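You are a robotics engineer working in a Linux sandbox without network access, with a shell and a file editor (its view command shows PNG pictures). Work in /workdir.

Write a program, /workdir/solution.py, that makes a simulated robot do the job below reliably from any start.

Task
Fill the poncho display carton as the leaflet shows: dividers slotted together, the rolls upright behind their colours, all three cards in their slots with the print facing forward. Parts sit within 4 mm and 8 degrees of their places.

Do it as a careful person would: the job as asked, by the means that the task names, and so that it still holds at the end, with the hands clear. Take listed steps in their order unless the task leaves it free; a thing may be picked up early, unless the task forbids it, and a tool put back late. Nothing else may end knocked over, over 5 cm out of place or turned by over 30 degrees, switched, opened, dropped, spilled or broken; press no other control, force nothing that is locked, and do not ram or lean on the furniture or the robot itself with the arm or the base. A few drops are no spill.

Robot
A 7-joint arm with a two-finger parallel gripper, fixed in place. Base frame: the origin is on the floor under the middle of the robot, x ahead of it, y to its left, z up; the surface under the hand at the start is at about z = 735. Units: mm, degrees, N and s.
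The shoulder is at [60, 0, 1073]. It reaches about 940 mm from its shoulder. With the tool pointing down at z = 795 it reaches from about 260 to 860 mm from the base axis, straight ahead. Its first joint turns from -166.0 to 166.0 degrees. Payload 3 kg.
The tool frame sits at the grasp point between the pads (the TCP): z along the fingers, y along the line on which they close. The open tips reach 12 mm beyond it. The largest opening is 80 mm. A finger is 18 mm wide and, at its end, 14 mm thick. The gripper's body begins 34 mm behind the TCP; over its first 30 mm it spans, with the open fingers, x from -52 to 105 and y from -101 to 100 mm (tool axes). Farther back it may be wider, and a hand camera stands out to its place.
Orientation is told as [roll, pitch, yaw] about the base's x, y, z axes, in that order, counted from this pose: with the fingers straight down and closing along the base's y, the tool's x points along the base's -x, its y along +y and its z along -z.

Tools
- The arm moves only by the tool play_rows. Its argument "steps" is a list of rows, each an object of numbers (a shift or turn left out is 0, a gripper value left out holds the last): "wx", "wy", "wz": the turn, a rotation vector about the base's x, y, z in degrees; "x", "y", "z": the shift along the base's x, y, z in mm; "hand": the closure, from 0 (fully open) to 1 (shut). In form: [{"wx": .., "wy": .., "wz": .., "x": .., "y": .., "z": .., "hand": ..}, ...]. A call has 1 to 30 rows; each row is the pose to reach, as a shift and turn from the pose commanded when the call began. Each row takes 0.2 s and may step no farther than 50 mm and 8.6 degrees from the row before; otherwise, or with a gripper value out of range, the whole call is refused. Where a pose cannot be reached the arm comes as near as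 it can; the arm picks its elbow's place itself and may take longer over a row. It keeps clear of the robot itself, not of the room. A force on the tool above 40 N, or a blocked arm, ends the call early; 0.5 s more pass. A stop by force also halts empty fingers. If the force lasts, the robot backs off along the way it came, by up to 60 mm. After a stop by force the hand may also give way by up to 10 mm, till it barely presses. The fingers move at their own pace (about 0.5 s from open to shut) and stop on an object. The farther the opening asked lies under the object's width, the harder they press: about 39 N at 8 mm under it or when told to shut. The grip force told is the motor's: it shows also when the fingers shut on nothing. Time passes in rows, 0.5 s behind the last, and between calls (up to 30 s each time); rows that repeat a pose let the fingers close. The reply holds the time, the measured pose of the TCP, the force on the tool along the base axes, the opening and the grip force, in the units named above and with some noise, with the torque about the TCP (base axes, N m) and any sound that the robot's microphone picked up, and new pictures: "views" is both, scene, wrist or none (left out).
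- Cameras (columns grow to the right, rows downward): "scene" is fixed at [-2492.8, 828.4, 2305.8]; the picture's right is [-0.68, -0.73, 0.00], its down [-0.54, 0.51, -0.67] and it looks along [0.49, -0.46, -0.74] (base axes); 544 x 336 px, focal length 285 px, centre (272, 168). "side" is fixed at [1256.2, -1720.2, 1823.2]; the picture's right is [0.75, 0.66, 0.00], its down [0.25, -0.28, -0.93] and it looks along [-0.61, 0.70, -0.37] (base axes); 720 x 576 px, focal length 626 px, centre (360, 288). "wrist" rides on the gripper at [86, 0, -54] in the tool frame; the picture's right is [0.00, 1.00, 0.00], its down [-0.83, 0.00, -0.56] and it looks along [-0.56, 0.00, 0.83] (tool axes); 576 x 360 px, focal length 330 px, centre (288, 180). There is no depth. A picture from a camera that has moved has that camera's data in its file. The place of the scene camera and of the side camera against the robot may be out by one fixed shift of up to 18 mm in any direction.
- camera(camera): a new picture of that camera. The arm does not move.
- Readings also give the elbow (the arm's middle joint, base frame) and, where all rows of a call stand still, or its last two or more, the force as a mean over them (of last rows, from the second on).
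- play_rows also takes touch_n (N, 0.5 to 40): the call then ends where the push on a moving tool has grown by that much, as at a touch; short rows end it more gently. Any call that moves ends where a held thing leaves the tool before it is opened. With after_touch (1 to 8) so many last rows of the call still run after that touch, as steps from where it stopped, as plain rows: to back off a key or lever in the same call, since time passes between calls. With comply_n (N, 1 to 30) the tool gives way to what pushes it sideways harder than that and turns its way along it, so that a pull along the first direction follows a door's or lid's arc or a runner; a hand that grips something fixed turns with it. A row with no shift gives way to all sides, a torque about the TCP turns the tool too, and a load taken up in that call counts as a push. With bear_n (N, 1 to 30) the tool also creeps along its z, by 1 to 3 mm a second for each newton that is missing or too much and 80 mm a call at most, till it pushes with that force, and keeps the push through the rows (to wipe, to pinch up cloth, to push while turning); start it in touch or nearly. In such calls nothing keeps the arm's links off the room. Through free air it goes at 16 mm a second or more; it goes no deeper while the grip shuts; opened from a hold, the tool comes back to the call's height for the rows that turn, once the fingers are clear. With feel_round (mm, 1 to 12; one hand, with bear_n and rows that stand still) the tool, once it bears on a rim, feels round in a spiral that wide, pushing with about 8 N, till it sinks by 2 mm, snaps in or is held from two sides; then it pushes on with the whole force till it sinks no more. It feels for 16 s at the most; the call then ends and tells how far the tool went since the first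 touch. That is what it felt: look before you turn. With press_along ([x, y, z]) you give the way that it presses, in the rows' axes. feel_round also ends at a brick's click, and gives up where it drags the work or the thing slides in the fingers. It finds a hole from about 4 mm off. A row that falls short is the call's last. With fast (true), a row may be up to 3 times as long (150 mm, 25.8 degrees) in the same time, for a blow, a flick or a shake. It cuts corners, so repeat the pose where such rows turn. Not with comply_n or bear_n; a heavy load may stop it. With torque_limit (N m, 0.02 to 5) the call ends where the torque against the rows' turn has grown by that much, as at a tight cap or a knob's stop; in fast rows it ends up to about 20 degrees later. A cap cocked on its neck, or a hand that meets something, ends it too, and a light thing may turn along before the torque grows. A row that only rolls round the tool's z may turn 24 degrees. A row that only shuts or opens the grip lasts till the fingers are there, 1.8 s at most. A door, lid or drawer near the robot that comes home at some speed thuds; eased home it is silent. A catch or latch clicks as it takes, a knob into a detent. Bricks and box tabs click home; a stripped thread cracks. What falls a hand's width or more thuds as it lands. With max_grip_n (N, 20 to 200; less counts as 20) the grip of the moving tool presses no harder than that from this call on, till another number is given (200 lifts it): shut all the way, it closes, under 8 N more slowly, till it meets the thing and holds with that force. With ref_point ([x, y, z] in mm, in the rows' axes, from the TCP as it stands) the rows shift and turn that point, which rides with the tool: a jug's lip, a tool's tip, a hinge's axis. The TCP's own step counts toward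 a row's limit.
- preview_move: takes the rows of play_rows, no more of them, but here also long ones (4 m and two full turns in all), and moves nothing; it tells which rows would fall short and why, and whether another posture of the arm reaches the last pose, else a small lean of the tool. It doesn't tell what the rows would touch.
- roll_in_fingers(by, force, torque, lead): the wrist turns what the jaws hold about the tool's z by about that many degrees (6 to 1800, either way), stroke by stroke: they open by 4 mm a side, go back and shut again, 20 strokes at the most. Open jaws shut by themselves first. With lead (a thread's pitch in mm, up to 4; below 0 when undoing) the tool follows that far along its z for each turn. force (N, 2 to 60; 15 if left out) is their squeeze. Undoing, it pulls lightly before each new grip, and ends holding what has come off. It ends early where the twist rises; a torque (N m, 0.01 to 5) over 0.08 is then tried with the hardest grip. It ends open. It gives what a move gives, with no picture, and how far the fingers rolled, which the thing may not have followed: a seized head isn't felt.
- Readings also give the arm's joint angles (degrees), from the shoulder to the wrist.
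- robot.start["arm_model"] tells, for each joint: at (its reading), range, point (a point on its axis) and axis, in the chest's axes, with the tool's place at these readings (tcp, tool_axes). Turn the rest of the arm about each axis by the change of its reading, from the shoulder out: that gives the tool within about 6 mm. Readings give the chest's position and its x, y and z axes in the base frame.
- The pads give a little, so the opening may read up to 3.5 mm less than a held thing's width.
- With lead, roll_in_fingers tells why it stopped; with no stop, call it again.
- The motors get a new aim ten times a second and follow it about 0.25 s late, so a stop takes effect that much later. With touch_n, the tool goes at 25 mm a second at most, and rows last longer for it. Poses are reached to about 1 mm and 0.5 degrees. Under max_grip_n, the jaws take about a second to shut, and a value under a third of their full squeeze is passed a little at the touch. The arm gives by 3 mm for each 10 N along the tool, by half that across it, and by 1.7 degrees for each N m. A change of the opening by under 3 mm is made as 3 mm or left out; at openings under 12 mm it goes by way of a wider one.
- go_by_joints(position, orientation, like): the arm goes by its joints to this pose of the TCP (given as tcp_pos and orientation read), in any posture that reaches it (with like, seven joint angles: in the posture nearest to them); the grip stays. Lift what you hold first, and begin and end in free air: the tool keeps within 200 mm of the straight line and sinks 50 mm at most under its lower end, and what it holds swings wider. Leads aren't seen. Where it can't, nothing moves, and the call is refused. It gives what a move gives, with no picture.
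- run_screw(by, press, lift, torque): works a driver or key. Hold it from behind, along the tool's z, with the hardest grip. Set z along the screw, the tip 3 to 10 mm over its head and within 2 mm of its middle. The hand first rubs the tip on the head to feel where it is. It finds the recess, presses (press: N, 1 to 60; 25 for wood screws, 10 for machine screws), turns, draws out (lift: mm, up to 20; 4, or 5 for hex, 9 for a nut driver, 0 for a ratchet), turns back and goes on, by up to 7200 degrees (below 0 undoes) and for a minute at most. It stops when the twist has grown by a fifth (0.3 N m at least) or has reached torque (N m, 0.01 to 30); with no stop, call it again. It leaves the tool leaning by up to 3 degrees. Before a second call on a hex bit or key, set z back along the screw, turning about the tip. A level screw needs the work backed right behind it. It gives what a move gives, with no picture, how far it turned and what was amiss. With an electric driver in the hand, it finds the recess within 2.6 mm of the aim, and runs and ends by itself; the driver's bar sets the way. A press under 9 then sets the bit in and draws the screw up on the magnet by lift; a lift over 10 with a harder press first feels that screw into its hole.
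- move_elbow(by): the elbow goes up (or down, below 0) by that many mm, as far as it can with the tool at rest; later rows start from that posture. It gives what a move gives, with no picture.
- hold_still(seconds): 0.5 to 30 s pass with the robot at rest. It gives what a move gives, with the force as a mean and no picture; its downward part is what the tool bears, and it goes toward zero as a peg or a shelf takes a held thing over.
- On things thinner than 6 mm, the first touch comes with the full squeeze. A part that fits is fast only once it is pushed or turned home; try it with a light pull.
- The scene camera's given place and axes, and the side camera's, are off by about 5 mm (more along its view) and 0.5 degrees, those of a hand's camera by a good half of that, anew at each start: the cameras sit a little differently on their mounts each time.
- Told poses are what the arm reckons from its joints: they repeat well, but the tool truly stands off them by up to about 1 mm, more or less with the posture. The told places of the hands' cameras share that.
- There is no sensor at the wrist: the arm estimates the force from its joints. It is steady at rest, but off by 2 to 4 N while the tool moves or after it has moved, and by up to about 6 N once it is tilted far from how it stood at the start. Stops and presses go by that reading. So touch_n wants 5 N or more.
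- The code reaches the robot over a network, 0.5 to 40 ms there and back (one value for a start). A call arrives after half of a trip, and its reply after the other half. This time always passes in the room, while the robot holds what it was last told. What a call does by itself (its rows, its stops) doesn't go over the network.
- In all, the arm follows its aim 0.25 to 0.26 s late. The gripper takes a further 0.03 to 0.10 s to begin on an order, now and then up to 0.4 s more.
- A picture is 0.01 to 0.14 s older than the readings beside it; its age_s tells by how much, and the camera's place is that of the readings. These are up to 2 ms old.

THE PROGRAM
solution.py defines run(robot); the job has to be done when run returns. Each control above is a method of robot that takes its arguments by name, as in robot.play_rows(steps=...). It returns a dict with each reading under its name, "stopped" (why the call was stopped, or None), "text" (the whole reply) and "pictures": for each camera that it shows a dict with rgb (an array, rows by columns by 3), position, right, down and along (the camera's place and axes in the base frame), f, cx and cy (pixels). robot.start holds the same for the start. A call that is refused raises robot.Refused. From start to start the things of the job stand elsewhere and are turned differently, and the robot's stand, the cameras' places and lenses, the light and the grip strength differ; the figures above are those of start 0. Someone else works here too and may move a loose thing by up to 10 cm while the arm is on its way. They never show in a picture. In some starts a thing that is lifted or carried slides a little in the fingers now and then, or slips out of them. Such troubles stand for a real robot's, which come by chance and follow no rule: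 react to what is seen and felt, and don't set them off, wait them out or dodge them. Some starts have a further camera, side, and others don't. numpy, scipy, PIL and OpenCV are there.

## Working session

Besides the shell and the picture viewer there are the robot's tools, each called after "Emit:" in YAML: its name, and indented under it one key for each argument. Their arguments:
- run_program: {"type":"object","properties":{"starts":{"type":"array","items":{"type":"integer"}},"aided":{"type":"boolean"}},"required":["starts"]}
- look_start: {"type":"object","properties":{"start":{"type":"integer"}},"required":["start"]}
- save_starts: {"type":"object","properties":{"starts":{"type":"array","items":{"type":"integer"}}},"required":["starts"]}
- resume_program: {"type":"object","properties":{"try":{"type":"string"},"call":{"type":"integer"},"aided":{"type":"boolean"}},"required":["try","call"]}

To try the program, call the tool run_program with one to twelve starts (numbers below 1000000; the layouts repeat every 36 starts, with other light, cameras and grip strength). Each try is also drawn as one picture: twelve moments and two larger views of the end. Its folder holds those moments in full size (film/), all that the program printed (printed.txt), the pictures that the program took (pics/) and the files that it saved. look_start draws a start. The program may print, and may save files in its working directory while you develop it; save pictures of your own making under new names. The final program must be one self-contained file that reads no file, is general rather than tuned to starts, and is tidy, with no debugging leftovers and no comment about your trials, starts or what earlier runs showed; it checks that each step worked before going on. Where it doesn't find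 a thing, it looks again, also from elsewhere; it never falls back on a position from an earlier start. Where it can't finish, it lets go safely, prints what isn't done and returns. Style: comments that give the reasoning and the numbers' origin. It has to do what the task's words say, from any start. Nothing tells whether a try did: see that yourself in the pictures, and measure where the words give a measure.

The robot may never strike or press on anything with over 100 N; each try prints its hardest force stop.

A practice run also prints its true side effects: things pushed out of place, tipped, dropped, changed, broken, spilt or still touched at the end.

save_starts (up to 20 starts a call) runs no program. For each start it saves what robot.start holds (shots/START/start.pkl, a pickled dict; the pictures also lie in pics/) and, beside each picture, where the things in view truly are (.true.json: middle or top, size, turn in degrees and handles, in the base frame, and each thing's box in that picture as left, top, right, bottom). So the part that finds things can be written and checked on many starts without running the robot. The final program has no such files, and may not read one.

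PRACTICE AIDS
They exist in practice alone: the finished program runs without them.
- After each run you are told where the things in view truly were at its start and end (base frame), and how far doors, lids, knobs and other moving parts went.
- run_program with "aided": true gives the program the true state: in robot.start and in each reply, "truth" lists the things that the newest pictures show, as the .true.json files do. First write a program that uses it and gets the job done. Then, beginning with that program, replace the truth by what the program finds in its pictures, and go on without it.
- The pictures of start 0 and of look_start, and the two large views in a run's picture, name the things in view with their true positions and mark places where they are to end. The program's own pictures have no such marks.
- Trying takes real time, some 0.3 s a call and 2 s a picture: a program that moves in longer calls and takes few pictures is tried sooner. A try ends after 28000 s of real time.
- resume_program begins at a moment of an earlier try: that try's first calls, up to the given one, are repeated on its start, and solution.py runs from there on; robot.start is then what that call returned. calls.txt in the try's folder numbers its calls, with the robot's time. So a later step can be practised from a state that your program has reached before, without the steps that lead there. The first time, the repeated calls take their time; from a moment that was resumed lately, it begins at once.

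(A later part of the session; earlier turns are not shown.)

```bash
cd /workdir; ls; ls dev runs; cat dev/base.py; cat solution.py | tail -60
```

```text
dev
pics
runs
shots
solution.py
start0
dev:
base.py
cal0.py
calx.py
kin.py
mont.py
ortho.py

runs:
002_start1
004_start0
005_start0
006_start18
007_start18
008_start18
import numpy as np, cv2, pickle, math
from scipy.spatial.transform import Rotation as Rot
R0=np.diag([-1.,1.,-1.])
np.set_printoptions(precision=2,suppress=True,linewidth=160)
def Rof(o): return Rot.from_euler('xyz',o,degrees=True).as_matrix()@R0
def Oof(R): return Rot.from_matrix(R@R0).as_euler('xyz',degrees=True)
class Arm:
    def __init__(s,robot):
        s.r=robot; s.take(robot.start); s.pics=[]
    def take(s,r):
        s.last=r; s.p=np.array(r['tcp_pos'],float); s.R=Rof(r['orientation']); s.q=np.array(r['joint angles']); return r
    def go(s,p,R,hand=None,step=45,ang=8,**kw):
        p=np.array(p,float)
        while True:
            d=p-s.p; w=Rot.from_matrix(R@s.R.T).as_rotvec(degrees=True)
            n=max(1,int(np.ceil(max(np.linalg.norm(d)/step,np.linalg.norm(w)/ang))))
            m=min(n,30); rows=[]
            for i in range(1,m+1):
                a=d*i/n; b=w*i/n
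                row=dict(x=a[0],y=a[1],z=a[2],wx=b[0],wy=b[1],wz=b[2])
                row={k:float(v) for k,v in row.items()}
                if hand is not None: row['hand']=hand
                rows.append(row)
            s.take(s.r.play_rows(steps=rows,**kw))
            if s.last['stopped']:
                print('STOP',s.last['stopped']); return s.last
            if m==n: return s.last
    def err(s,p,R): return np.r_[s.p-p,Rot.from_matrix(s.R@R.T).as_rotvec(degrees=True)]
    def pic(s,name=''):
        s.take(s.r.hold_still(seconds=0.5))
        r=s.r.camera(camera='wrist'); p=r['pictures']['wrist']
        print('pic',len(s.pics),name,s.p,s.last['orientation'],s.q)
        s.pics.append(dict(p,name=name,tcp=s.p,ori=s.last['orientation'],q=s.q,width=s.last['gripper_width']))
        return p
    def save(s): pickle.dump(s.pics,open('pics.pkl','wb'))
from scipy.spatial.transform import Rotation as Rot
R0=np.diag([-1.,1.,-1.])
np.set_printoptions(precision=2,suppress=True,linewidth=160)
def Rof(o): return Rot.from_euler('xyz',o,degrees=True).as_matrix()@R0
def Oof(R): return Rot.from_matrix(R@R0).as_euler('xyz',degrees=True)
class Arm:
    def __init__(s,robot):
        s.r=robot; s.take(robot.start); s.pics=[]
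    def take(s,r):
        s.last=r; s.p=np.array(r['tcp_pos'],float); s.R=Rof(r['orientation']); s.q=np.array(r['joint angles']); return r
    def go(s,p,R,hand=None,step=45,ang=8,**kw):
        p=np.array(p,float)
        while True:
            d=p-s.p; w=Rot.from_matrix(R@s.R.T).as_rotvec(degrees=True)
            n=max(1,int(np.ceil(max(np.linalg.norm(d)/step,np.linalg.norm(w)/ang))))
            m=min(n,30); rows=[]
            for i in range(1,m+1):
                a=d*i/n; b=w*i/n
                row=dict(x=a[0],y=a[1],z=a[2],wx=b[0],wy=b[1],wz=b[2])
                row={k:float(v) for k,v in row.items()}
                if hand is not None: row['hand']=hand
                rows.append(row)
            s.take(s.r.play_rows(steps=rows,**kw))
            if s.last['stopped']:
                print('STOP',s.last['stopped']); return s.last
            if m==n: return s.last
    def err(s,p,R): return np.r_[s.p-p,Rot.from_matrix(s.R@R.T).as_rotvec(degrees=True)]
    def pic(s,name=''):
        s.take(s.r.hold_still(seconds=0.5))
        r=s.r.camera(camera='wrist'); p=r['pictures']['wrist']
        print('pic',len(s.pics),name,s.p,s.last['orientation'],s.q)
        s.pics.append(dict(p,name=name,tcp=s.p,ori=s.last['orientation'],q=s.q,width=s.last['gripper_width']))
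        return p
    def save(s): pickle.dump(s.pics,open('pics.pkl','wb'))
def run(robot):
    A=Arm(robot)
    W=Rot.from_euler('z',45,degrees=True).as_matrix()
    p0=W@[620,-40,930]; R0_=W@Rof([0,0,90])
    A.take(robot.go_by_joints(position=list(p0),orientation=[0,0,135],like=[45,15,0,120,0,45,-90]))
    A.take(robot.hold_still(seconds=1))
    log=[]
    c=np.zeros(6)
    def step(d,tag,n=1,still=0,**kw):
        nonlocal c
        d=np.array(d,float); a=W@d[:3]; b=W@d[3:]
        rows=[dict(zip(('x','y','z','wx','wy','wz'),map(float,np.r_[a,b]*min(1,(i+1)/n)))) for i in range(n+still)]
        A.take(robot.play_rows(steps=rows,**kw)); c=c+d
        e=A.err(p0,R0_); m=np.r_[e[:3]@W,e[3:]@W]
        print(tag,'cmd',c,'lag',m-c,'q',A.q,'t',A.last['time_s'])
    for k in range(3): step([0]*6,'zero')
    for ax,s in ((0,.25),(1,.25),(5,.1)):
        for sg in [1]*7+[-1]*10+[1]*3:
            d=np.zeros(6); d[ax]=s*sg; step(d,f'ax{ax}')
    for k in range(3):
        step([0,0,20,0,0,0],'up',2); step([0,0,-17,0,0,0],'down',2); step([0,0,-3,0,0,0],'down'); step([0,0,0,0,0,0],'zero',still=3)
    for k in range(6):
        step([0,0,-3,0,0,0],'touchdown',touch_n=8)
    for k in range(3):
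        step([10,0,0,0,0,0],'side');step([-10,0,0,0,0,0],'side')
        step([0,0,0,0,3,0],'rot');step([0,0,0,0,-3,0],'rot')
```

```bash
cd /workdir; cat runs/008_start18/printed.txt | head -130; cat dev/kin.py; cat dev/ortho.py
```

```text
zero cmd [0. 0. 0. 0. 0. 0.] lag [-0.43  0.12 -0.2   0.1  -0.    0.  ] q [ 49.1  15.4  -4.  120.7   1.6  43.9 -90.9] t 6.9
zero cmd [0. 0. 0. 0. 0. 0.] lag [-0.43  0.12 -0.2   0.1  -0.    0.  ] q [ 49.1  15.4  -4.  120.7   1.6  43.9 -90.9] t 7.6
zero cmd [0. 0. 0. 0. 0. 0.] lag [-0.43  0.12 -0.2   0.1  -0.    0.  ] q [ 49.1  15.4  -4.  120.7   1.6  43.9 -90.9] t 8.3
ax0 cmd [0.25 0.   0.   0.   0.   0.  ] lag [-0.68  0.12 -0.2   0.1  -0.    0.  ] q [ 49.1  15.4  -4.  120.7   1.6  43.9 -90.9] t 9.0
ax0 cmd [0.5 0.  0.  0.  0.  0. ] lag [ 0.27 -0.38 -0.1   0.1  -0.    0.  ] q [ 49.1  15.5  -4.  120.5   1.6  44.  -90.9] t 9.7
ax0 cmd [0.75 0.   0.   0.   0.   0.  ] lag [ 0.02 -0.38  0.1   0.1  -0.    0.  ] q [ 49.1  15.5  -4.  120.5   1.6  44.  -90.9] t 10.4
ax0 cmd [1. 0. 0. 0. 0. 0.] lag [-0.23 -0.38  0.1   0.1  -0.    0.  ] q [ 49.1  15.5  -4.  120.5   1.6  44.  -90.9] t 11.1
ax0 cmd [1.25 0.   0.   0.   0.   0.  ] lag [ 0.51  0.33 -0.6   0.1  -0.    0.  ] q [ 49.1  15.7  -4.  120.2   1.6  44.1 -90.9] t 11.8
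ax0 cmd [1.5 0.  0.  0.  0.  0. ] lag [-0.17 -0.09  0.    0.1  -0.    0.  ] q [ 49.1  15.6  -4.  120.3   1.6  44.1 -90.9] t 12.5
ax0 cmd [1.75 0.   0.   0.   0.   0.  ] lag [-0.42 -0.09  0.    0.1  -0.    0.  ] q [ 49.1  15.6  -4.  120.3   1.6  44.1 -90.9] t 13.2
ax0 cmd [1.5 0.  0.  0.  0.  0. ] lag [-0.09 -0.02  0.    0.1  -0.    0.  ] q [ 49.1  15.6  -4.  120.3   1.6  44.1 -90.9] t 14.0
ax0 cmd [1.25 0.   0.   0.   0.   0.  ] lag [ 0.08 -0.09  0.    0.1  -0.    0.  ] q [ 49.1  15.6  -4.  120.3   1.6  44.1 -90.9] t 14.7
ax0 cmd [1. 0. 0. 0. 0. 0.] lag [ 0.33 -0.09  0.    0.1  -0.    0.  ] q [ 49.1  15.6  -4.  120.3   1.6  44.1 -90.9] t 15.4
ax0 cmd [0.75 0.   0.   0.   0.   0.  ] lag [-0.26  0.19  0.1   0.1  -0.1  -0.  ] q [ 49.1  15.5  -4.  120.5   1.6  44.  -90.9] t 16.1
ax0 cmd [0.5 0.  0.  0.  0.  0. ] lag [ 0.41  0.05 -0.2   0.1  -0.    0.  ] q [ 49.1  15.5  -4.  120.4   1.6  44.  -90.9] t 16.8
ax0 cmd [0.25 0.   0.   0.   0.   0.  ] lag [ 0.66  0.05 -0.2   0.1  -0.    0.  ] q [ 49.1  15.5  -4.  120.4   1.6  44.  -90.9] t 17.5
ax0 cmd [0. 0. 0. 0. 0. 0.] lag [-0.01  0.4   0.    0.1  -0.1  -0.  ] q [ 49.1  15.4  -3.9 120.7   1.6  44.  -90.9] t 18.2
ax0 cmd [-0.25  0.    0.    0.    0.    0.  ] lag [ 0.17  0.33 -0.2   0.1  -0.    0.  ] q [ 49.1  15.4  -3.9 120.7   1.6  44.  -90.9] t 18.9
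ax0 cmd [-0.5  0.   0.   0.   0.   0. ] lag [ 0.42  0.33 -0.2   0.1  -0.    0.  ] q [ 49.1  15.4  -3.9 120.7   1.6  44.  -90.9] t 19.6
ax0 cmd [-0.75  0.    0.    0.    0.    0.  ] lag [ 0.67  0.33 -0.2   0.1  -0.    0.  ] q [ 49.1  15.4  -3.9 120.7   1.6  44.  -90.9] t 20.4
ax0 cmd [-0.5  0.   0.   0.   0.   0. ] lag [ 0.42  0.33 -0.1   0.1  -0.    0.  ] q [ 49.1  15.4  -3.9 120.7   1.6  44.  -90.9] t 21.1
ax0 cmd [-0.25  0.    0.    0.    0.    0.  ] lag [ 0.17  0.33 -0.2   0.1  -0.    0.  ] q [ 49.1  15.4  -3.9 120.7   1.6  44.  -90.9] t 21.8
ax0 cmd [0. 0. 0. 0. 0. 0.] lag [-0.08  0.33 -0.2   0.1  -0.    0.  ] q [ 49.1  15.4  -3.9 120.7   1.6  44.  -90.9] t 22.5
ax1 cmd [0.   0.25 0.   0.   0.   0.  ] lag [-0.08  0.08 -0.2   0.1  -0.    0.  ] q [ 49.1  15.4  -3.9 120.7   1.6  44.  -90.9] t 23.2
ax1 cmd [0.  0.5 0.  0.  0.  0. ] lag [-0.08 -0.17 -0.2   0.1  -0.    0.  ] q [ 49.1  15.4  -3.9 120.7   1.6  44.  -90.9] t 23.9
ax1 cmd [0.   0.75 0.   0.   0.   0.  ] lag [-0.08 -0.42 -0.2   0.1  -0.    0.  ] q [ 49.1  15.4  -3.9 120.7   1.6  44.  -90.9] t 24.6
ax1 cmd [0. 1. 0. 0. 0. 0.] lag [ 0.2   0.32 -0.1   0.1  -0.    0.  ] q [ 49.2  15.4  -3.9 120.6   1.6  44.  -90.8] t 25.3
ax1 cmd [0.   1.25 0.   0.   0.   0.  ] lag [ 0.2   0.07 -0.1   0.1  -0.    0.  ] q [ 49.2  15.4  -3.9 120.6   1.6  44.  -90.8] t 26.0
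ax1 cmd [0.  1.5 0.  0.  0.  0. ] lag [ 0.2  -0.18  0.    0.1  -0.    0.  ] q [ 49.2  15.4  -3.9 120.6   1.6  44.  -90.8] t 26.7
ax1 cmd [0.   1.75 0.   0.   0.   0.  ] lag [ 0.49  0.42 -0.1   0.1  -0.    0.  ] q [ 49.2  15.5  -3.8 120.5   1.6  44.  -90.6] t 27.4
ax1 cmd [0.  1.5 0.  0.  0.  0. ] lag [ 0.13 -0.11 -0.2   0.1  -0.    0.  ] q [ 49.1  15.4  -3.9 120.6   1.6  44.  -90.7] t 28.1
ax1 cmd [0.   1.25 0.   0.   0.   0.  ] lag [ 0.13  0.14 -0.1   0.1  -0.    0.  ] q [ 49.1  15.4  -3.9 120.6   1.6  44.  -90.7] t 28.9
ax1 cmd [0. 1. 0. 0. 0. 0.] lag [ 0.13  0.39 -0.2   0.1  -0.    0.  ] q [ 49.1  15.4  -3.9 120.6   1.6  44.  -90.7] t 29.6
ax1 cmd [0.   0.75 0.   0.   0.   0.  ] lag [ 0.13  0.64 -0.2   0.1  -0.    0.  ] q [ 49.1  15.4  -3.9 120.6   1.6  44.  -90.7] t 30.3
ax1 cmd [0.  0.5 0.  0.  0.  0. ] lag [-0.01 -0.1   0.    0.1  -0.    0.  ] q [ 49.1  15.4  -3.9 120.7   1.6  44.  -90.8] t 31.0
ax1 cmd [0.   0.25 0.   0.   0.   0.  ] lag [-0.01  0.15  0.    0.1  -0.    0.  ] q [ 49.1  15.4  -3.9 120.7   1.6  44.  -90.8] t 31.7
ax1 cmd [0. 0. 0. 0. 0. 0.] lag [-0.01  0.4   0.    0.1  -0.    0.  ] q [ 49.1  15.4  -3.9 120.7   1.6  44.  -90.8] t 32.4
ax1 cmd [ 0.   -0.25  0.    0.    0.    0.  ] lag [-0.01  0.65  0.    0.1  -0.    0.  ] q [ 49.1  15.4  -3.9 120.7   1.6  44.  -90.8] t 33.1
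ax1 cmd [ 0.  -0.5  0.   0.   0.   0. ] lag [-0.29  0.05  0.1   0.1  -0.    0.  ] q [ 49.   15.3  -3.9 120.7   1.6  43.9 -90.9] t 33.8
ax1 cmd [ 0.   -0.75  0.    0.    0.    0.  ] lag [-0.29  0.3   0.1   0.1  -0.    0.  ] q [ 49.   15.3  -3.9 120.7   1.6  43.9 -90.9] t 34.5
ax1 cmd [ 0.  -0.5  0.   0.   0.   0. ] lag [-0.29  0.05  0.1   0.1  -0.    0.  ] q [ 49.   15.3  -3.9 120.7   1.6  43.9 -90.9] t 35.2
ax1 cmd [ 0.   -0.25  0.    0.    0.    0.  ] lag [-0.29 -0.2   0.1   0.1  -0.    0.  ] q [ 49.   15.3  -3.9 120.7   1.6  43.9 -90.9] t 36.0
ax1 cmd [0. 0. 0. 0. 0. 0.] lag [-0.22  0.47  0.    0.1  -0.    0.  ] q [ 49.1  15.4  -3.9 120.6   1.6  44.  -90.8] t 36.7
ax5 cmd [0.  0.  0.  0.  0.  0.1] lag [-0.22  0.33  0.    0.1  -0.   -0.1 ] q [ 49.1  15.4  -3.9 120.7   1.6  44.  -90.8] t 37.4
ax5 cmd [0.  0.  0.  0.  0.  0.2] lag [-0.22  0.33  0.    0.1  -0.   -0.2 ] q [ 49.1  15.4  -3.9 120.7   1.6  44.  -90.8] t 38.1
ax5 cmd [0.  0.  0.  0.  0.  0.3] lag [-0.22  0.33  0.    0.1  -0.   -0.3 ] q [ 49.1  15.4  -3.9 120.7   1.6  44.  -90.8] t 38.8
ax5 cmd [0.  0.  0.  0.  0.  0.4] lag [-0.22  0.33  0.    0.1   0.    0.1 ] q [ 49.   15.4  -3.8 120.7   1.5  44.  -91.3] t 39.5
ax5 cmd [0.  0.  0.  0.  0.  0.5] lag [-0.22  0.33  0.    0.1   0.   -0.  ] q [ 49.   15.4  -3.8 120.7   1.5  44.  -91.3] t 40.2
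ax5 cmd [0.  0.  0.  0.  0.  0.6] lag [-0.22  0.33  0.    0.1   0.   -0.1 ] q [ 49.   15.4  -3.8 120.7   1.5  44.  -91.3] t 40.9
ax5 cmd [0.  0.  0.  0.  0.  0.7] lag [-0.22  0.33  0.    0.1   0.   -0.2 ] q [ 49.   15.4  -3.8 120.7   1.5  44.  -91.3] t 41.6
ax5 cmd [0.  0.  0.  0.  0.  0.6] lag [-0.22  0.33  0.    0.1   0.   -0.1 ] q [ 49.   15.4  -3.8 120.7   1.5  44.  -91.3] t 42.3
ax5 cmd [0.  0.  0.  0.  0.  0.5] lag [-0.22  0.33  0.    0.1   0.   -0.  ] q [ 49.   15.4  -3.8 120.7   1.5  44.  -91.3] t 43.0
ax5 cmd [0.  0.  0.  0.  0.  0.4] lag [-0.22  0.33  0.    0.1   0.    0.1 ] q [ 49.   15.4  -3.8 120.7   1.5  44.  -91.3] t 43.8
ax5 cmd [0.  0.  0.  0.  0.  0.3] lag [-0.22  0.33  0.    0.1   0.    0.2 ] q [ 49.   15.4  -3.8 120.7   1.5  44.  -91.3] t 44.5
ax5 cmd [0.  0.  0.  0.  0.  0.2] lag [-0.22  0.33  0.    0.1   0.    0.3 ] q [ 49.   15.4  -3.8 120.7   1.5  44.  -91.3] t 45.2
ax5 cmd [0.  0.  0.  0.  0.  0.1] lag [-0.22  0.47  0.    0.1  -0.   -0.1 ] q [ 49.   15.4  -3.8 120.7   1.6  44.  -90.8] t 45.9
ax5 cmd [0. 0. 0. 0. 0. 0.] lag [-0.22  0.33  0.    0.1  -0.   -0.  ] q [ 49.   15.4  -3.8 120.7   1.6  44.  -90.8] t 46.6
ax5 cmd [ 0.   0.   0.   0.   0.  -0.1] lag [-0.15  0.4   0.    0.1  -0.    0.1 ] q [ 49.   15.4  -3.8 120.7   1.6  44.  -90.8] t 47.3
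ax5 cmd [ 0.   0.   0.   0.   0.  -0.2] lag [-0.15  0.4   0.    0.1  -0.    0.2 ] q [ 49.   15.4  -3.8 120.7   1.6  44.  -90.8] t 48.0
ax5 cmd [ 0.   0.   0.   0.   0.  -0.3] lag [-0.22  0.33  0.    0.1  -0.   -0.1 ] q [ 49.1  15.4  -3.9 120.7   1.6  44.  -90.4] t 48.9
ax5 cmd [ 0.   0.   0.   0.   0.  -0.2] lag [-0.22  0.47  0.    0.1  -0.   -0.3 ] q [ 49.1  15.4  -3.9 120.7   1.6  44.  -90.3] t 49.6
ax5 cmd [ 0.   0.   0.   0.   0.  -0.1] lag [-0.22  0.47  0.    0.1  -0.    0.1 ] q [ 49.   15.4  -3.8 120.6   1.5  44.  -90.8] t 50.3
ax5 cmd [0. 0. 0. 0. 0. 0.] lag [-0.22  0.47  0.    0.1  -0.   -0.  ] q [ 49.   15.4  -3.8 120.6   1.6  44.  -90.8] t 51.0
up cmd [ 0.  0. 20.  0.  0.  0.] lag [ 0.2  -0.23 -0.6   0.1  -0.   -0.  ] q [ 48.8  13.6  -3.7 119.9   1.3  46.5 -90.7] t 52.0
down cmd [0. 0. 3. 0. 0. 0.] lag [ 0.42 -0.16  0.5   0.1  -0.1  -0.  ] q [ 48.6  15.1  -3.5 120.5   1.4  44.4 -90.8] t 52.9
down cmd [0. 0. 0. 0. 0. 0.] lag [ 0.49 -0.38  0.1   0.1  -0.   -0.  ] q [ 48.5  15.4  -3.4 120.5   1.4  44.  -90.8] t 53.6
zero cmd [0. 0. 0. 0. 0. 0.] lag [ 0.49 -0.38  0.3   0.1  -0.   -0.  ] q [ 48.6  15.4  -3.4 120.5   1.4  44.  -90.8] t 54.9
up cmd [ 0.  0. 20.  0.  0.  0.] lag [-0.36 -0.38 -0.1   0.1  -0.1  -0.  ] q [ 48.4  13.4  -3.3 120.1   1.1  46.5 -90.6] t 55.8
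down cmd [0. 0. 3. 0. 0. 0.] lag [-0.36 -0.38  0.1   0.1  -0.   -0.  ] q [ 48.2  15.   -3.1 120.6   1.2  44.3 -90.7] t 56.7
down cmd [0. 0. 0. 0. 0. 0.] lag [-0.29 -0.45 -0.2   0.1  -0.   -0.  ] q [ 48.2  15.4  -3.  120.7   1.3  43.9 -90.7] t 57.4
zero cmd [0. 0. 0. 0. 0. 0.] lag [-0.15 -0.45  0.    0.1  -0.   -0.  ] q [ 48.2  15.4  -3.  120.7   1.3  43.9 -90.7] t 58.7
up cmd [ 0.  0. 20.  0.  0.  0.] lag [-0.65 -0.38  0.1   0.1  -0.   -0.  ] q [ 48.   13.4  -2.9 120.1   1.   46.5 -90.5] t 59.6
down cmd [0. 0. 3. 0. 0. 0.] lag [-0.36 -0.23 -0.1   0.1  -0.   -0.  ] q [ 47.8  15.   -2.7 120.6   1.1  44.3 -90.6] t 60.5
down cmd [0. 0. 0. 0. 0. 0.] lag [-0.36 -0.52 -0.2   0.1  -0.   -0.  ] q [ 47.8  15.3  -2.6 120.7   1.1  43.9 -90.6] t 61.2
zero cmd [0. 0. 0. 0. 0. 0.] lag [-0.36 -0.52  0.    0.1  -0.   -0.  ] q [ 47.8  15.3  -2.6 120.7   1.1  43.9 -90.6] t 62.6
touchdown cmd [ 0.  0. -3.  0.  0.  0.] lag [-0.29 -0.16 -0.1   0.1  -0.   -0.  ] q [ 47.7  15.6  -2.6 120.8   1.1  43.5 -90.6] t 63.3
touchdown cmd [ 0.  0. -6.  0.  0.  0.] lag [-0.22 -0.38 -0.5   0.1  -0.   -0.  ] q [ 47.7  16.   -2.5 120.9   1.1  43.1 -90.6] t 64.0
touchdown cmd [ 0.  0. -9.  0.  0.  0.] lag [-0.08 -0.09  0.    0.1  -0.   -0.  ] q [ 47.7  16.2  -2.5 120.9   1.1  42.8 -90.6] t 64.7
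touchdown cmd [  0.   0. -12.   0.   0.   0.] lag [-0.15 -0.31 -0.1   0.1  -0.   -0.  ] q [ 47.6  16.6  -2.5 120.9   1.1  42.5 -90.6] t 65.4
touchdown cmd [  0.   0. -15.   0.   0.   0.] lag [-0.08 -0.23 -0.2   0.1  -0.   -0.  ] q [ 47.6  16.9  -2.4 121.    1.2  42.1 -90.6] t 66.1
touchdown cmd [  0.   0. -18.   0.   0.   0.] lag [ 0.42 -0.45 -0.2   0.1  -0.   -0.  ] q [ 47.5  17.2  -2.4 121.    1.2  41.7 -90.6] t 66.8
side cmd [ 10.   0. -18.   0.   0.   0.] lag [ 0.39 -0.23 -0.2   0.1  -0.   -0.  ] q [ 47.4  18.7  -2.3 118.8   1.2  42.5 -90.7] t 67.5
side cmd [  0.   0. -18.   0.   0.   0.] lag [-0.22  0.19  0.4   0.1  -0.1  -0.  ] q [ 47.4  17.1  -2.2 121.2   1.1  41.6 -90.5] t 68.2
rot cmd [  0.   0. -18.   0.   3.   0.] lag [ 0.34  0.19  0.3   0.   -0.   -0.  ] q [ 47.4  18.3  -2.2 118.5   0.9  46.2 -90.4] t 69.0
rot cmd [  0.   0. -18.   0.   0.   0.] lag [-0.65  0.47  0.4  -0.    0.1   0.1 ] q [ 47.3  17.1  -2.1 121.1   0.9  41.9 -90.4] t 69.7
side cmd [ 10.   0. -18.   0.   0.   0.] lag [-0.32  0.05 -0.5  -0.    0.1   0.1 ] q [ 47.2  18.7  -2.  118.8   0.9  42.7 -90.4] t 70.4
side cmd [  0.   0. -18.   0.   0.   0.] lag [ 0.06  0.33 -0.3  -0.1  -0.    0.1 ] q [ 47.2  17.2  -2.  121.    0.8  41.8 -90.3] t 71.1
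rot cmd [  0.   0. -18.   0.   3.   0.] lag [-0.15  0.26  0.5  -0.   -0.    0.1 ] q [ 47.1  18.3  -1.9 118.5   0.8  46.3 -90.4] t 71.8
rot cmd [  0.   0. -18.   0.   0.   0.] lag [-0.36  0.33  0.5  -0.1   0.2   0.1 ] q [ 47.1  17.2  -1.8 120.9   0.7  42.1 -90.3] t 72.5
side cmd [ 10.   0. -18.   0.   0.   0.] lag [ 0.03 -0.31 -0.4  -0.    0.3   0.1 ] q [ 46.9  18.8  -1.7 118.6   0.8  43.  -90.4] t 73.2
side cmd [  0.   0. -18.   0.   0.   0.] lag [ 0.13  0.4  -0.4  -0.1   0.2   0.1 ] q [ 46.9  17.3  -1.7 120.9   0.7  42.  -90.2] t 73.9
rot cmd [  0.   0. -18.   0.   3.   0.] lag [ 0.2   0.05 -0.2  -0.    0.1   0.1 ] q [ 46.8  18.4  -1.6 118.4   0.7  46.3 -90.3] t 74.6
rot cmd [  0.   0. -18.   0.   0.   0.] lag [-0.15  0.12  0.1   0.1   0.1   0.  ] q [ 46.7  17.2  -1.5 121.1   0.8  41.9 -90.4] t 75.3
import sys; sys.path.insert(0,'dev')
from base import *
class Kin:
    def __init__(s,start):
        m=start['arm_model']; s.at=np.array(m['at']); s.lim=np.array(m['range'],float)
        s.pt=np.array(m['point'])+start['chest position']; s.ax=np.array(m['axis'],float); s.ax/=np.linalg.norm(s.ax,axis=1)[:,None]
        s.tcp=np.array(m['tcp'])+start['chest position']; s.R=np.array(m['tool_axes']).T
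    def fk(s,q):
        R=np.eye(3); t=np.zeros(3); P=[];A=[]
        for a,p,d in zip(s.ax,s.pt,np.radians(q-s.at)):
            P.append(R@p+t); A.append(R@a)
            r=cv2.Rodrigues(a*d)[0]; t=t+R@(p-r@p); R=R@r
        p=R@s.tcp+t; P=np.array(P);A=np.array(A)
        return p,R@s.R,np.vstack([np.cross(A,p-P).T,200*A.T]),P
    def ik(s,p,R,q0=None,q3=0.,margin=3):
        az=np.degrees(np.arctan2(p[1],p[0]-60))
        if q0 is None:
            yaw=Oof(R)[2]; q7=(az-yaw+45+180)%360-180-45
            q0=np.array([az,20,q3,100,0,60,q7])
        q=np.array(q0,float)
        for i in range(100):
            a,Ra,J,_=s.fk(q); e=np.r_[p-a,200*cv2.Rodrigues(R@Ra.T)[0].ravel()]
            if np.abs(e).max()<.05: return q
            w=np.array([1,1,.05,1,1,1,1]); Jw=J*w
            d=np.degrees(w*(Jw.T@np.linalg.solve(Jw@Jw.T+25*np.eye(6),e))); d*=min(1,15/np.abs(d).max())
            q=np.clip(q+d,s.lim[:,0]+margin,s.lim[:,1]-margin)
        return None
if __name__=='__main__':
    d=pickle.load(open('shots/0/start.pkl','rb')); K=Kin(d)
    for p in pickle.load(open('runs/005_start0/pics.pkl','rb'))[::2]:
        a,R,_,_=K.fk(p['q']); print(a-p['tcp'],Rot.from_matrix(R@Rof(p['ori']).T).as_rotvec(degrees=True))
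    for z in (800,835,870,900,950,1000,1100):
        o=[]
        for pitch in (0,-10,-20,-30,-45,10,20,34):
            for r in range(1100,500,-5):
                q=K.ik(np.array([r+60,0,z]),Rof([0,pitch,0]))
                if q is not None and q[3]>33: break
            o.append(r)
        for roll in (0,10,20,30,45):
            for r in range(1100,500,-5):
                q=K.ik(np.array([r+60,0,z]),Rof([0,-roll,0])@Rot.from_euler('z',-90,degrees=True).as_matrix())
                if q is not None and q[3]>33: break
            o.append(r)
        print(z,o)
import sys; sys.path.insert(0,'dev')
from base import *
def camRt(p):
    R=np.array([p['right'],p['down'],p['along']]).T
    U,_,V=np.linalg.svd(R); return U@V,np.array(p['position'],float)
def cam(p,x):
    R,t=camRt(p); return R@Rot.from_rotvec(x[3:6],degrees=True).as_matrix(), t+R@x[:3]
def proj(p,X,x):
    R,t=cam(p,x); c=(np.atleast_2d(X)-t)@R; n=c[:,:2]/c[:,2:]
    return n*p['f']+[p['cx']-.5,p['cy']-.5]
W=Rot.from_euler('z',45,degrees=True).as_matrix()
def plane(p,x,o,ex,ey,w,h,s,grid=10,W=W):
    """o = top-left corner in bench frame, ex/ey image axes, s px per mm"""
    a,b=np.meshgrid((np.arange(int(w*s))+.5)/s,(np.arange(int(h*s))+.5)/s)
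    X=(np.array(o)+a[...,None]*np.array(ex)+b[...,None]*np.array(ey)).reshape(-1,3)@W.T
    uv=proj(p,X,x).reshape(*a.shape,2).astype(np.float32)
    im=cv2.remap(p['rgb'][:,:,::-1].copy(),uv[...,0],uv[...,1],cv2.INTER_CUBIC)
    if grid:
        for e,L,ax in ((ex,w,0),(ey,h,1)):
            o0=np.dot(o,np.abs(e)); sg=np.sum(e)
            for g in range(int(np.floor(min(o0,o0+sg*L))),int(max(o0,o0+sg*L))+1):
                k=int((g-o0)*sg*s); n=14 if g%grid==0 else (8 if g%5==0 else 4)
                if s<5 and g%5: continue
                if ax==0:
                    cv2.line(im,(k,0),(k,n),(255,0,255),1)
                    if g%grid==0: cv2.putText(im,str(g),(k-12,26),0,.4,(255,0,255),1); im[30::6,max(k,0):max(k,0)+1]=(255,0,255)
                else:
                    cv2.line(im,(0,k),(n,k),(255,0,255),1)
                    if g%grid==0: cv2.putText(im,str(g),(16,k+4),0,.4,(255,0,255),1); im[max(k,0):max(k,0)+1,44::6]=(255,0,255)
    return im
```

View /workdir/start0/pics/000_wrist.png

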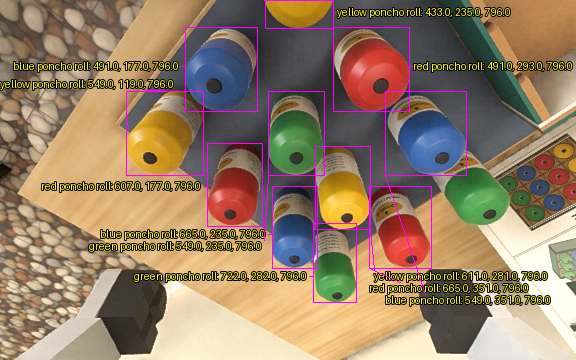

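```bash
cd /workdir; cat dev/mont.py dev/calx.py; ls runs/005_start0 runs/005_start0/pics | head -60; grep '^pic' runs/005_start0/printed.txt; grep '^pic' runs/006_start18/printed.txt;  grep '^pic' runs/007_start18/printed.txt
```

```text
import sys,pickle,cv2,numpy as np
def mont(ims,cols,out,scale=1.0,flip=True,labels=None):
    L=[]
    for i,im in enumerate(ims):
        im=np.ascontiguousarray(im[::-1,::-1,::-1] if flip else im[:,:,::-1])
        if scale!=1: im=cv2.resize(im,None,fx=scale,fy=scale,interpolation=cv2.INTER_CUBIC)
        if labels: cv2.putText(im,str(labels[i]),(4,16),0,0.55,(255,0,255),2)
        L.append(im)
    while len(L)%cols: L.append(np.zeros_like(L[0]))
    cv2.imwrite(out,np.vstack([np.hstack(L[i:i+cols]) for i in range(0,len(L),cols)]))
if __name__=='__main__':
    P=pickle.load(open(sys.argv[1]+'/pics.pkl','rb'))
    idx=[int(x) for x in sys.argv[2].split(',')]
    mont([P[i]['rgb'] for i in idx],int(sys.argv[3]),sys.argv[5] if len(sys.argv)>5 else '/tmp/m.png',float(sys.argv[4]),labels=[f"{i} {P[i].get('name','')}" for i in idx])
import sys; sys.path.insert(0,'dev')
from ortho import *
from scipy.optimize import least_squares
import json
def dot(img,uv,r):
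    v=img.max(2).astype(np.float32)
    x0,y0=int(round(uv[0])),int(round(uv[1])); h=int(r*2.6)+1
    if x0-h<0 or y0-h<0 or x0+h>=576 or y0+h>=360: return None
    w=v[y0-h:y0+h+1,x0-h:x0+h+1]; rgb=img[y0-h:y0+h+1,x0-h:x0+h+1].astype(np.float32)
    ch=rgb.max(2)-rgb.min(2)
    m=(ch<25)&(w<90)
    n,l=cv2.connectedComponents(m.astype(np.uint8))
    ids=[(np.hypot(*(np.argwhere(l==i).mean(0)-h)),i) for i in range(1,n) if (l==i).sum()>r*r]
    if not ids: return None
    i=min(ids)[1]; m=(l==i)
    if m[0].any() or m[-1].any() or m[:,0].any() or m[:,-1].any(): return None
    c=np.argwhere(m).mean(0)[::-1]+[x0-h,y0-h]
    pts=[]
    for a in np.arange(0,6.28,0.2):
        s=np.arange(0,r*1.4,0.1); xs=(c[0]+s*np.cos(a)).astype(np.float32); ys=(c[1]+s*np.sin(a)).astype(np.float32)
        pr=cv2.remap(v,xs[None],ys[None],cv2.INTER_LINEAR)[0]; g=np.gradient(np.convolve(np.pad(pr,5,'edge'),np.ones(11)/11,'valid'))
        j=g.argmax(); pts.append((xs[j],ys[j]))
    e=cv2.fitEllipse(np.array(pts,np.float32)); return np.array(e[0]),e[1]
def calib(P,start):
    t=json.load(open(f'shots/{start}/pics/000_wrist.true.json'))['things']
    D=np.array([x['centre'][:2]+[844] for x in t if 'roll' in x['name']]); N=len(D)
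    obs=[]
    for i,p in enumerate(P):
        if p['name']!='cal': continue
        uv=proj(p,D,np.zeros(6)); R,t=camRt(p)
        for j in range(N):
            d=(D[j]-t)@R[:,2]; r=dot(p['rgb'],uv[j],5.5*330/d)
            if r is not None: obs.append((i,j,r[0]))
    def res(z):
        X=np.c_[z[7:].reshape(N,2),np.full(N,z[6])]
        return np.concatenate([proj(P[i],X[j],z[:6])[0]-uv for i,j,uv in obs])
    s=least_squares(res,np.r_[np.zeros(6),846,D[:,:2].ravel()],loss='cauchy',f_scale=.4)
    print(len(obs),s.x[:7],s.fun.std(),(s.x[7:].reshape(N,2)-D[:,:2]).mean(0))
    print(np.c_[s.x[7:].reshape(N,2)-D[:,:2],[sum(o[1]==j for o in obs) for j in range(N)]].T)
    return s.x[:6]
if __name__=='__main__':
    P=pickle.load(open(sys.argv[1]+'/pics.pkl','rb')); np.save(sys.argv[1]+'/cal.npy',calib(P,int(sys.argv[1].split('start')[1])))
runs/005_start0:
cal.npy
calls.txt
film
film.png
pics
pics.pkl
printed.txt
solution.py

runs/005_start0/pics:
000_scene.json
000_scene.png
000_side.json
000_side.png
000_wrist.json
000_wrist.png
004_wrist.json
004_wrist.png
008_wrist.json
008_wrist.png
011_wrist.json
011_wrist.png
015_wrist.json
015_wrist.png
018_wrist.json
018_wrist.png
022_wrist.json
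022_wrist.png
025_wrist.json
025_wrist.png
029_wrist.json
029_wrist.png
032_wrist.json
032_wrist.png
036_wrist.json
036_wrist.png
039_wrist.json
039_wrist.png
068_wrist.json
068_wrist.png
071_wrist.json
071_wrist.png
075_wrist.json
075_wrist.png
078_wrist.json
078_wrist.png
082_wrist.json
082_wrist.png
085_wrist.json
085_wrist.png
088_wrist.json
088_wrist.png
092_wrist.json
092_wrist.png
095_wrist.json
095_wrist.png
099_wrist.json
099_wrist.png
102_wrist.json
pic 0 cal [ 523.4  209.5 1032.4] [0.1, 0.0, 44.9] [ 30.4  -4.2  -6.1 129.4  -0.4  54.7 -20.2]
pic 1 cal [ 597.1  283.7 1046.8] [-0.3, 29.9, 44.9] [ 33.3  32.   -3.8  74.3  -6.  102.5 -15.2]
pic 2 cal [ 500.7  263.8 1032.5] [0.4, 0.1, 0.2] [ 35.8  -3.4  -5.  128.5   0.1  54.7  30.6]
pic 3 cal [ 524.6  317.5 1032.7] [-0.3, -0.1, -44.8] [ 37.1   4.9  -2.7 118.2   0.1  57.1  79.1]
pic 4 cal [ 584.4  257.5 1047.8] [0.1, 25.2, -45.1] [ 25.3  13.7  -6.7 103.9  24.9  75.6  54.7]
pic 5 cal [ 577.4  186.7 1032.7] [-0.1, 0.0, 89.7] [ 22.6   2.6  -2.8 121.3   0.1  56.  -69.9]
pic 6 cal [ 631.8  209.7 1032.9] [0.2, 0.0, 134.9] [  19.9   12.5    0.3  108.    -0.1   59.7 -114.6]
pic 7 cal [ 571.1  271.1 1047.5] [-0.2, 25.0, 135.4] [ 31.    4.6   3.  118.9 -30.5  55.2 -84.1]
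pic 8 cal [ 620.1  263.9 1042.7] [0.2, 10.0, 179.7] [  21.9    9.4    4.5  113.3   -7.2   48.7 -149.1]
pic 9 cal [ 485.   257.5 1024.9] [-0.1, 9.9, 45.2] [ 28.6  -0.5   3.4 124.4  -2.6  65.6 -11.9]
pic 10 cal [ 618.7  209.3 1024.8] [0.0, 10.0, 44.7] [ 26.3  16.   -5.1 102.7  -2.7  70.6 -22.4]
pic 11 ctop [433.3 509.2 973.1] [-0.2, 34.2, 45.1] [ 47.2  45.7   8.4  62.9  -0.8 105.5   9.8]
pic 12 close [371.2 569.7 888.3] [0.3, 33.8, 45.2] [52.6 53.8 10.4 61.6  0.7 97.6 16. ]
pic 13 close [491.8 450.3 888.7] [-0.3, 34.3, 44.9] [41.9 48.6  6.3 70.2 -3.5 95.7  3.3]
pic 14 close [350.5 499.6 888.1] [-0.1, 33.8, 44.9] [48.3 38.5 11.3 88.9  0.9 86.2 14.1]
pic 15 close [421.6 428.5 888.9] [0.2, 33.9, 45.0] [42.  35.7  8.4 92.9 -1.7 85.5  6. ]
pic 16 close [443.1 559.2 888. ] [0.2, 34.0, 45.0] [ 51.6  73.5   8.3  25.4  -1.6 114.8  11.1]
pic 17 close [446.9 555.8 888.1] [0.2, 34.1, 45.0] [ 51.2  72.8   8.   26.7  -1.6 114.3  10.7]
pic 18 cside [445.2 438.9 968. ] [-0.3, 0.2, 134.8] [ 29.   13.6  20.5 118.   -6.6  49.1 -81.5]
pic 19 cside [361.3 522.5 898.7] [0.2, -5.1, 135.1] [ 36.1  23.8  23.8 116.3  -6.6  41.  -72.1]
pic 20 cside [360.8 523.3 966.8] [-0.4, -0.1, -48.8] [  -5.1   87.4  100.8  106.7  -84.1   99.8 -208.9]
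pic 21 cside [366.5 515.2 961.4] [-0.3, -0.6, -49.3] [  -3.8   98.8  107.2  107.8  -93.4  109.6 -208.6]
pic 22 long [366.  515.6 960.9] [-0.3, -0.6, -48.8] [  -5.2   93.8  104.   107.9  -89.4  105.1 -209. ]
pic 23 short [366.  515.6 960.9] [-0.3, -0.6, -48.8] [  -5.2   93.8  104.   107.9  -89.4  105.1 -209. ]
pic 24 longtop [366.  515.6 960.9] [-0.3, -0.6, -48.8] [  -5.2   93.8  104.   107.9  -89.4  105.1 -209. ]
pic 25 shorttop [366.  515.6 960.9] [-0.3, -0.6, -48.8] [  -5.2   93.8  104.   107.9  -89.4  105.1 -209. ]
pic 26 cards [366.  515.6 960.9] [-0.3, -0.6, -48.8] [  -5.2   93.8  104.   107.9  -89.4  105.1 -209. ]
pic 27 cards [366.  515.6 960.9] [-0.3, -0.6, -48.8] [  -5.2   93.8  104.   107.9  -89.4  105.1 -209. ]
pic 28 cards [366.  515.6 960.9] [-0.3, -0.6, -48.8] [  -5.2   93.8  104.   107.9  -89.4  105.1 -209. ]
pic 29 cards [322.3 666.5 994.7] [0.4, -0.3, 134.8] [ 21.9  73.1  88.2  75.9 -72.7  92.4 -36.9]
pic 30 divs [208.6 583.3 952. ] [-0.4, 0.2, 135.2] [  8.2  73.5  91.2 108.8 -74.4  86.  -18.6]
pic 31 shut [ 253.7  537.7 1050. ] [0.0, 0.0, 44.8] [ -3.4  60.6  98.  110.5 -59.8  86.6  63.4]
pic 0 cal [ 523.9  139.1 1032.5] [-0.1, -0.1, 44.9] [ 71.3 -13.8 -53.  133.8 -13.4  55.1 -18. ]
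pic 1 cal [ 596.7  213.1 1045.9] [0.3, 29.7, 45.2] [ 63.8  33.9 -50.5  86.   10.4  97.5 -33.6]
pic 2 cal [ 523.9  246.4 1032.7] [0.1, 0.3, -45.0] [123.5  11.4 -97.8 125.8  13.9  56.5  62.8]
pic 3 cal [ 584.4  186.7 1046.9] [-0.1, 25.1, -44.9] [ 69.8  21.9 -64.5 106.2  38.3  84.9  38.2]
pic 4 cal [ 631.6  138.9 1033.4] [-0.2, -0.1, 134.8] [  51.6   11.4  -39.9  112.9    8.8   58.5 -127.2]
pic 5 cal [ 570.4  199.9 1047.2] [0.3, 24.7, 135.4] [ 63.6  -1.7 -36.3 126.6 -32.   51.5 -88.6]
pic 6 long [ 98.8 417.2 880.8] [0.0, -9.6, 45.0] [ 78.9  -1.6   5.  156.9 -19.2  18.2  56.8]
pic 7 short [189.  506.2 917.6] [0.0, 9.7, 44.9] [ 76.   12.2  -1.6 125.8   6.6  50.7  24.9]
pic 8 longtop [173.8 492.7 897.6] [-0.2, 33.8, 45.1] [ 71.5  23.7   0.3 111.4  14.6  76.4  19.2]
pic 9 shorttop [252.1 569.8 896.5] [0.0, 34.2, 45.3] [67.6 40.6 -0.4 83.2 12.4 88.6 18. ]
pic 10 cards [275.1 593.7 911.7] [0.3, 5.1, 44.8] [ 72.7  27.1  -3.5 104.3   5.   53.3  21.6]
pic 11 cards [215.8 611.8 903.1] [0.0, -5.0, 45.1] [ 82.   24.5  -6.2 112.5   0.   38.9  31.4]
pic 12 cards [293.6 535.1 902. ] [0.0, -5.0, 45.1] [ 74.3  17.8  -7.6 123.5   0.9  34.1  21.3]
pic 13 cardstop [331.4 640.5 950.9] [0.2, 29.3, 45.2] [ 64.1  66.1  -0.9  29.3  10.7 112.3  20. ]
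pic 14 header [242.  558.1 978. ] [0.1, -9.9, 44.4] [ 78.3   9.3  -5.7 123.9  -6.   38.2  32.8]
pic 15 cards [328.7 565.3 926.4] [-0.2, 0.1, 94.7] [ 69.9  23.   -5.6 109.6   2.6  47.5 -31.8]
pic 16 cards [348.7 556.9 917.1] [-0.1, -0.2, 135.1] [ 61.2  23.9   1.5 109.6  -0.5  46.4 -72.2]
pic 17 header [411.7 556.3 925.3] [0.0, 0.3, 135.2] [ 58.8  28.1  -1.2 101.4   0.3  50.6 -77.6]
pic 18 back [373.7 514.8 930.6] [-25.0, -10.1, 135.3] [ 52.4  14.5   7.4 133.4  12.4   5.6 -85.9]
pic 19 back [465.8 605.3 930.6] [19.8, -9.9, 134.6] [ 49.8  60.9   6.7  42.2   6.6  95.3 -82.8]
pic 20 divs [264.  442.8 927. ] [0.5, 0.1, 135.0] [ 58.8   2.9   6.4 138.8  -0.3  38.8 -69.6]
pic 21 leaflet [ 396.1  395.9 1100.4] [-0.1, -29.9, 24.9] [ 34.9 -17.5  16.  141.9 -16.9  29.1  39.3]
pic 22 leaflet [ 466.8  325.4 1049.6] [0.2, -29.9, 45.0] [ 48.2 -12.6  -9.6 147.5   5.5  15.4 -11.6]
pic 0 above [155.8 424.1 829.9] [-0.2, 0.2, 135.3] [ 72.   10.3   4.8 149.7  -3.2  20.1 -55.6]
pic 1 around [155.7 424.3 796.7] [0.2, 0.1, 134.8] [ 71.9  16.4   4.4 148.6  -4.6  15.4 -54.2]
pic 2 held [155.7 424.3 796.7] [-0.1, 0.0, 135.1] [ 72.   16.4   4.3 148.7  -5.   14.9 -54.1]
pic 3 held [155.7 424.9 796.4] [-0.6, 0.0, 135.0] [ 70.9  16.5   5.1 148.8  -6.9  14.5 -52.4]
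pic 4 lifted [154.9 423.2 895.2] [0.1, -0.2, 135.0] [ 67.7  -0.8   9.7 150.    0.7  30.7 -58.2]
pic 5 over [478.4 357.6 899.5] [0.0, 0.3, 135.2] [ 48.7  14.9  -8.1 127.1   3.   38.1 -96.7]
pic 6 over2 [478.8 358.4 865.7] [-0.2, 0.0, 134.9] [ 47.9  19.   -7.1 127.3   4.2  33.8 -97.2]
pic 7 in [477.6 358.2 800.7] [0.0, 0.0, 135.1] [ 46.1  27.5  -5.  126.4   5.1  26.3 -98. ]
pic 8 open [478.5 358.9 798.7] [0.0, 0.0, 135.1] [ 46.   27.9  -4.9 126.1   5.2  26.2 -98.1]
pic 9 after [478.4 357.2 899.6] [0.0, 0.0, 135.1] [ 45.9  14.8  -5.4 127.2   2.2  38.1 -96.1]
pic 10 short3 [246.1 564.9 797.3] [-0.1, -0.2, 134.8] [ 68.7  32.9   3.  116.7  -2.9  30.2 -61.1]
pic 11 short3 [249.3 568.1 797.5] [0.1, 0.3, 134.6] [ 67.9  33.6   3.6 115.4  -4.3  31.4 -60.1]
pic 12 short3 [252.6 570.5 797.4] [-0.2, 0.3, 134.8] [ 68.5  33.8   2.8 115.   -3.7  31.3 -60.9]
pic 13 end [252.6 570.6 949.7] [0.0, 0.0, 135.4] [ 65.7  17.4   5.9 114.4  -2.3  48.4 -62.5]
```

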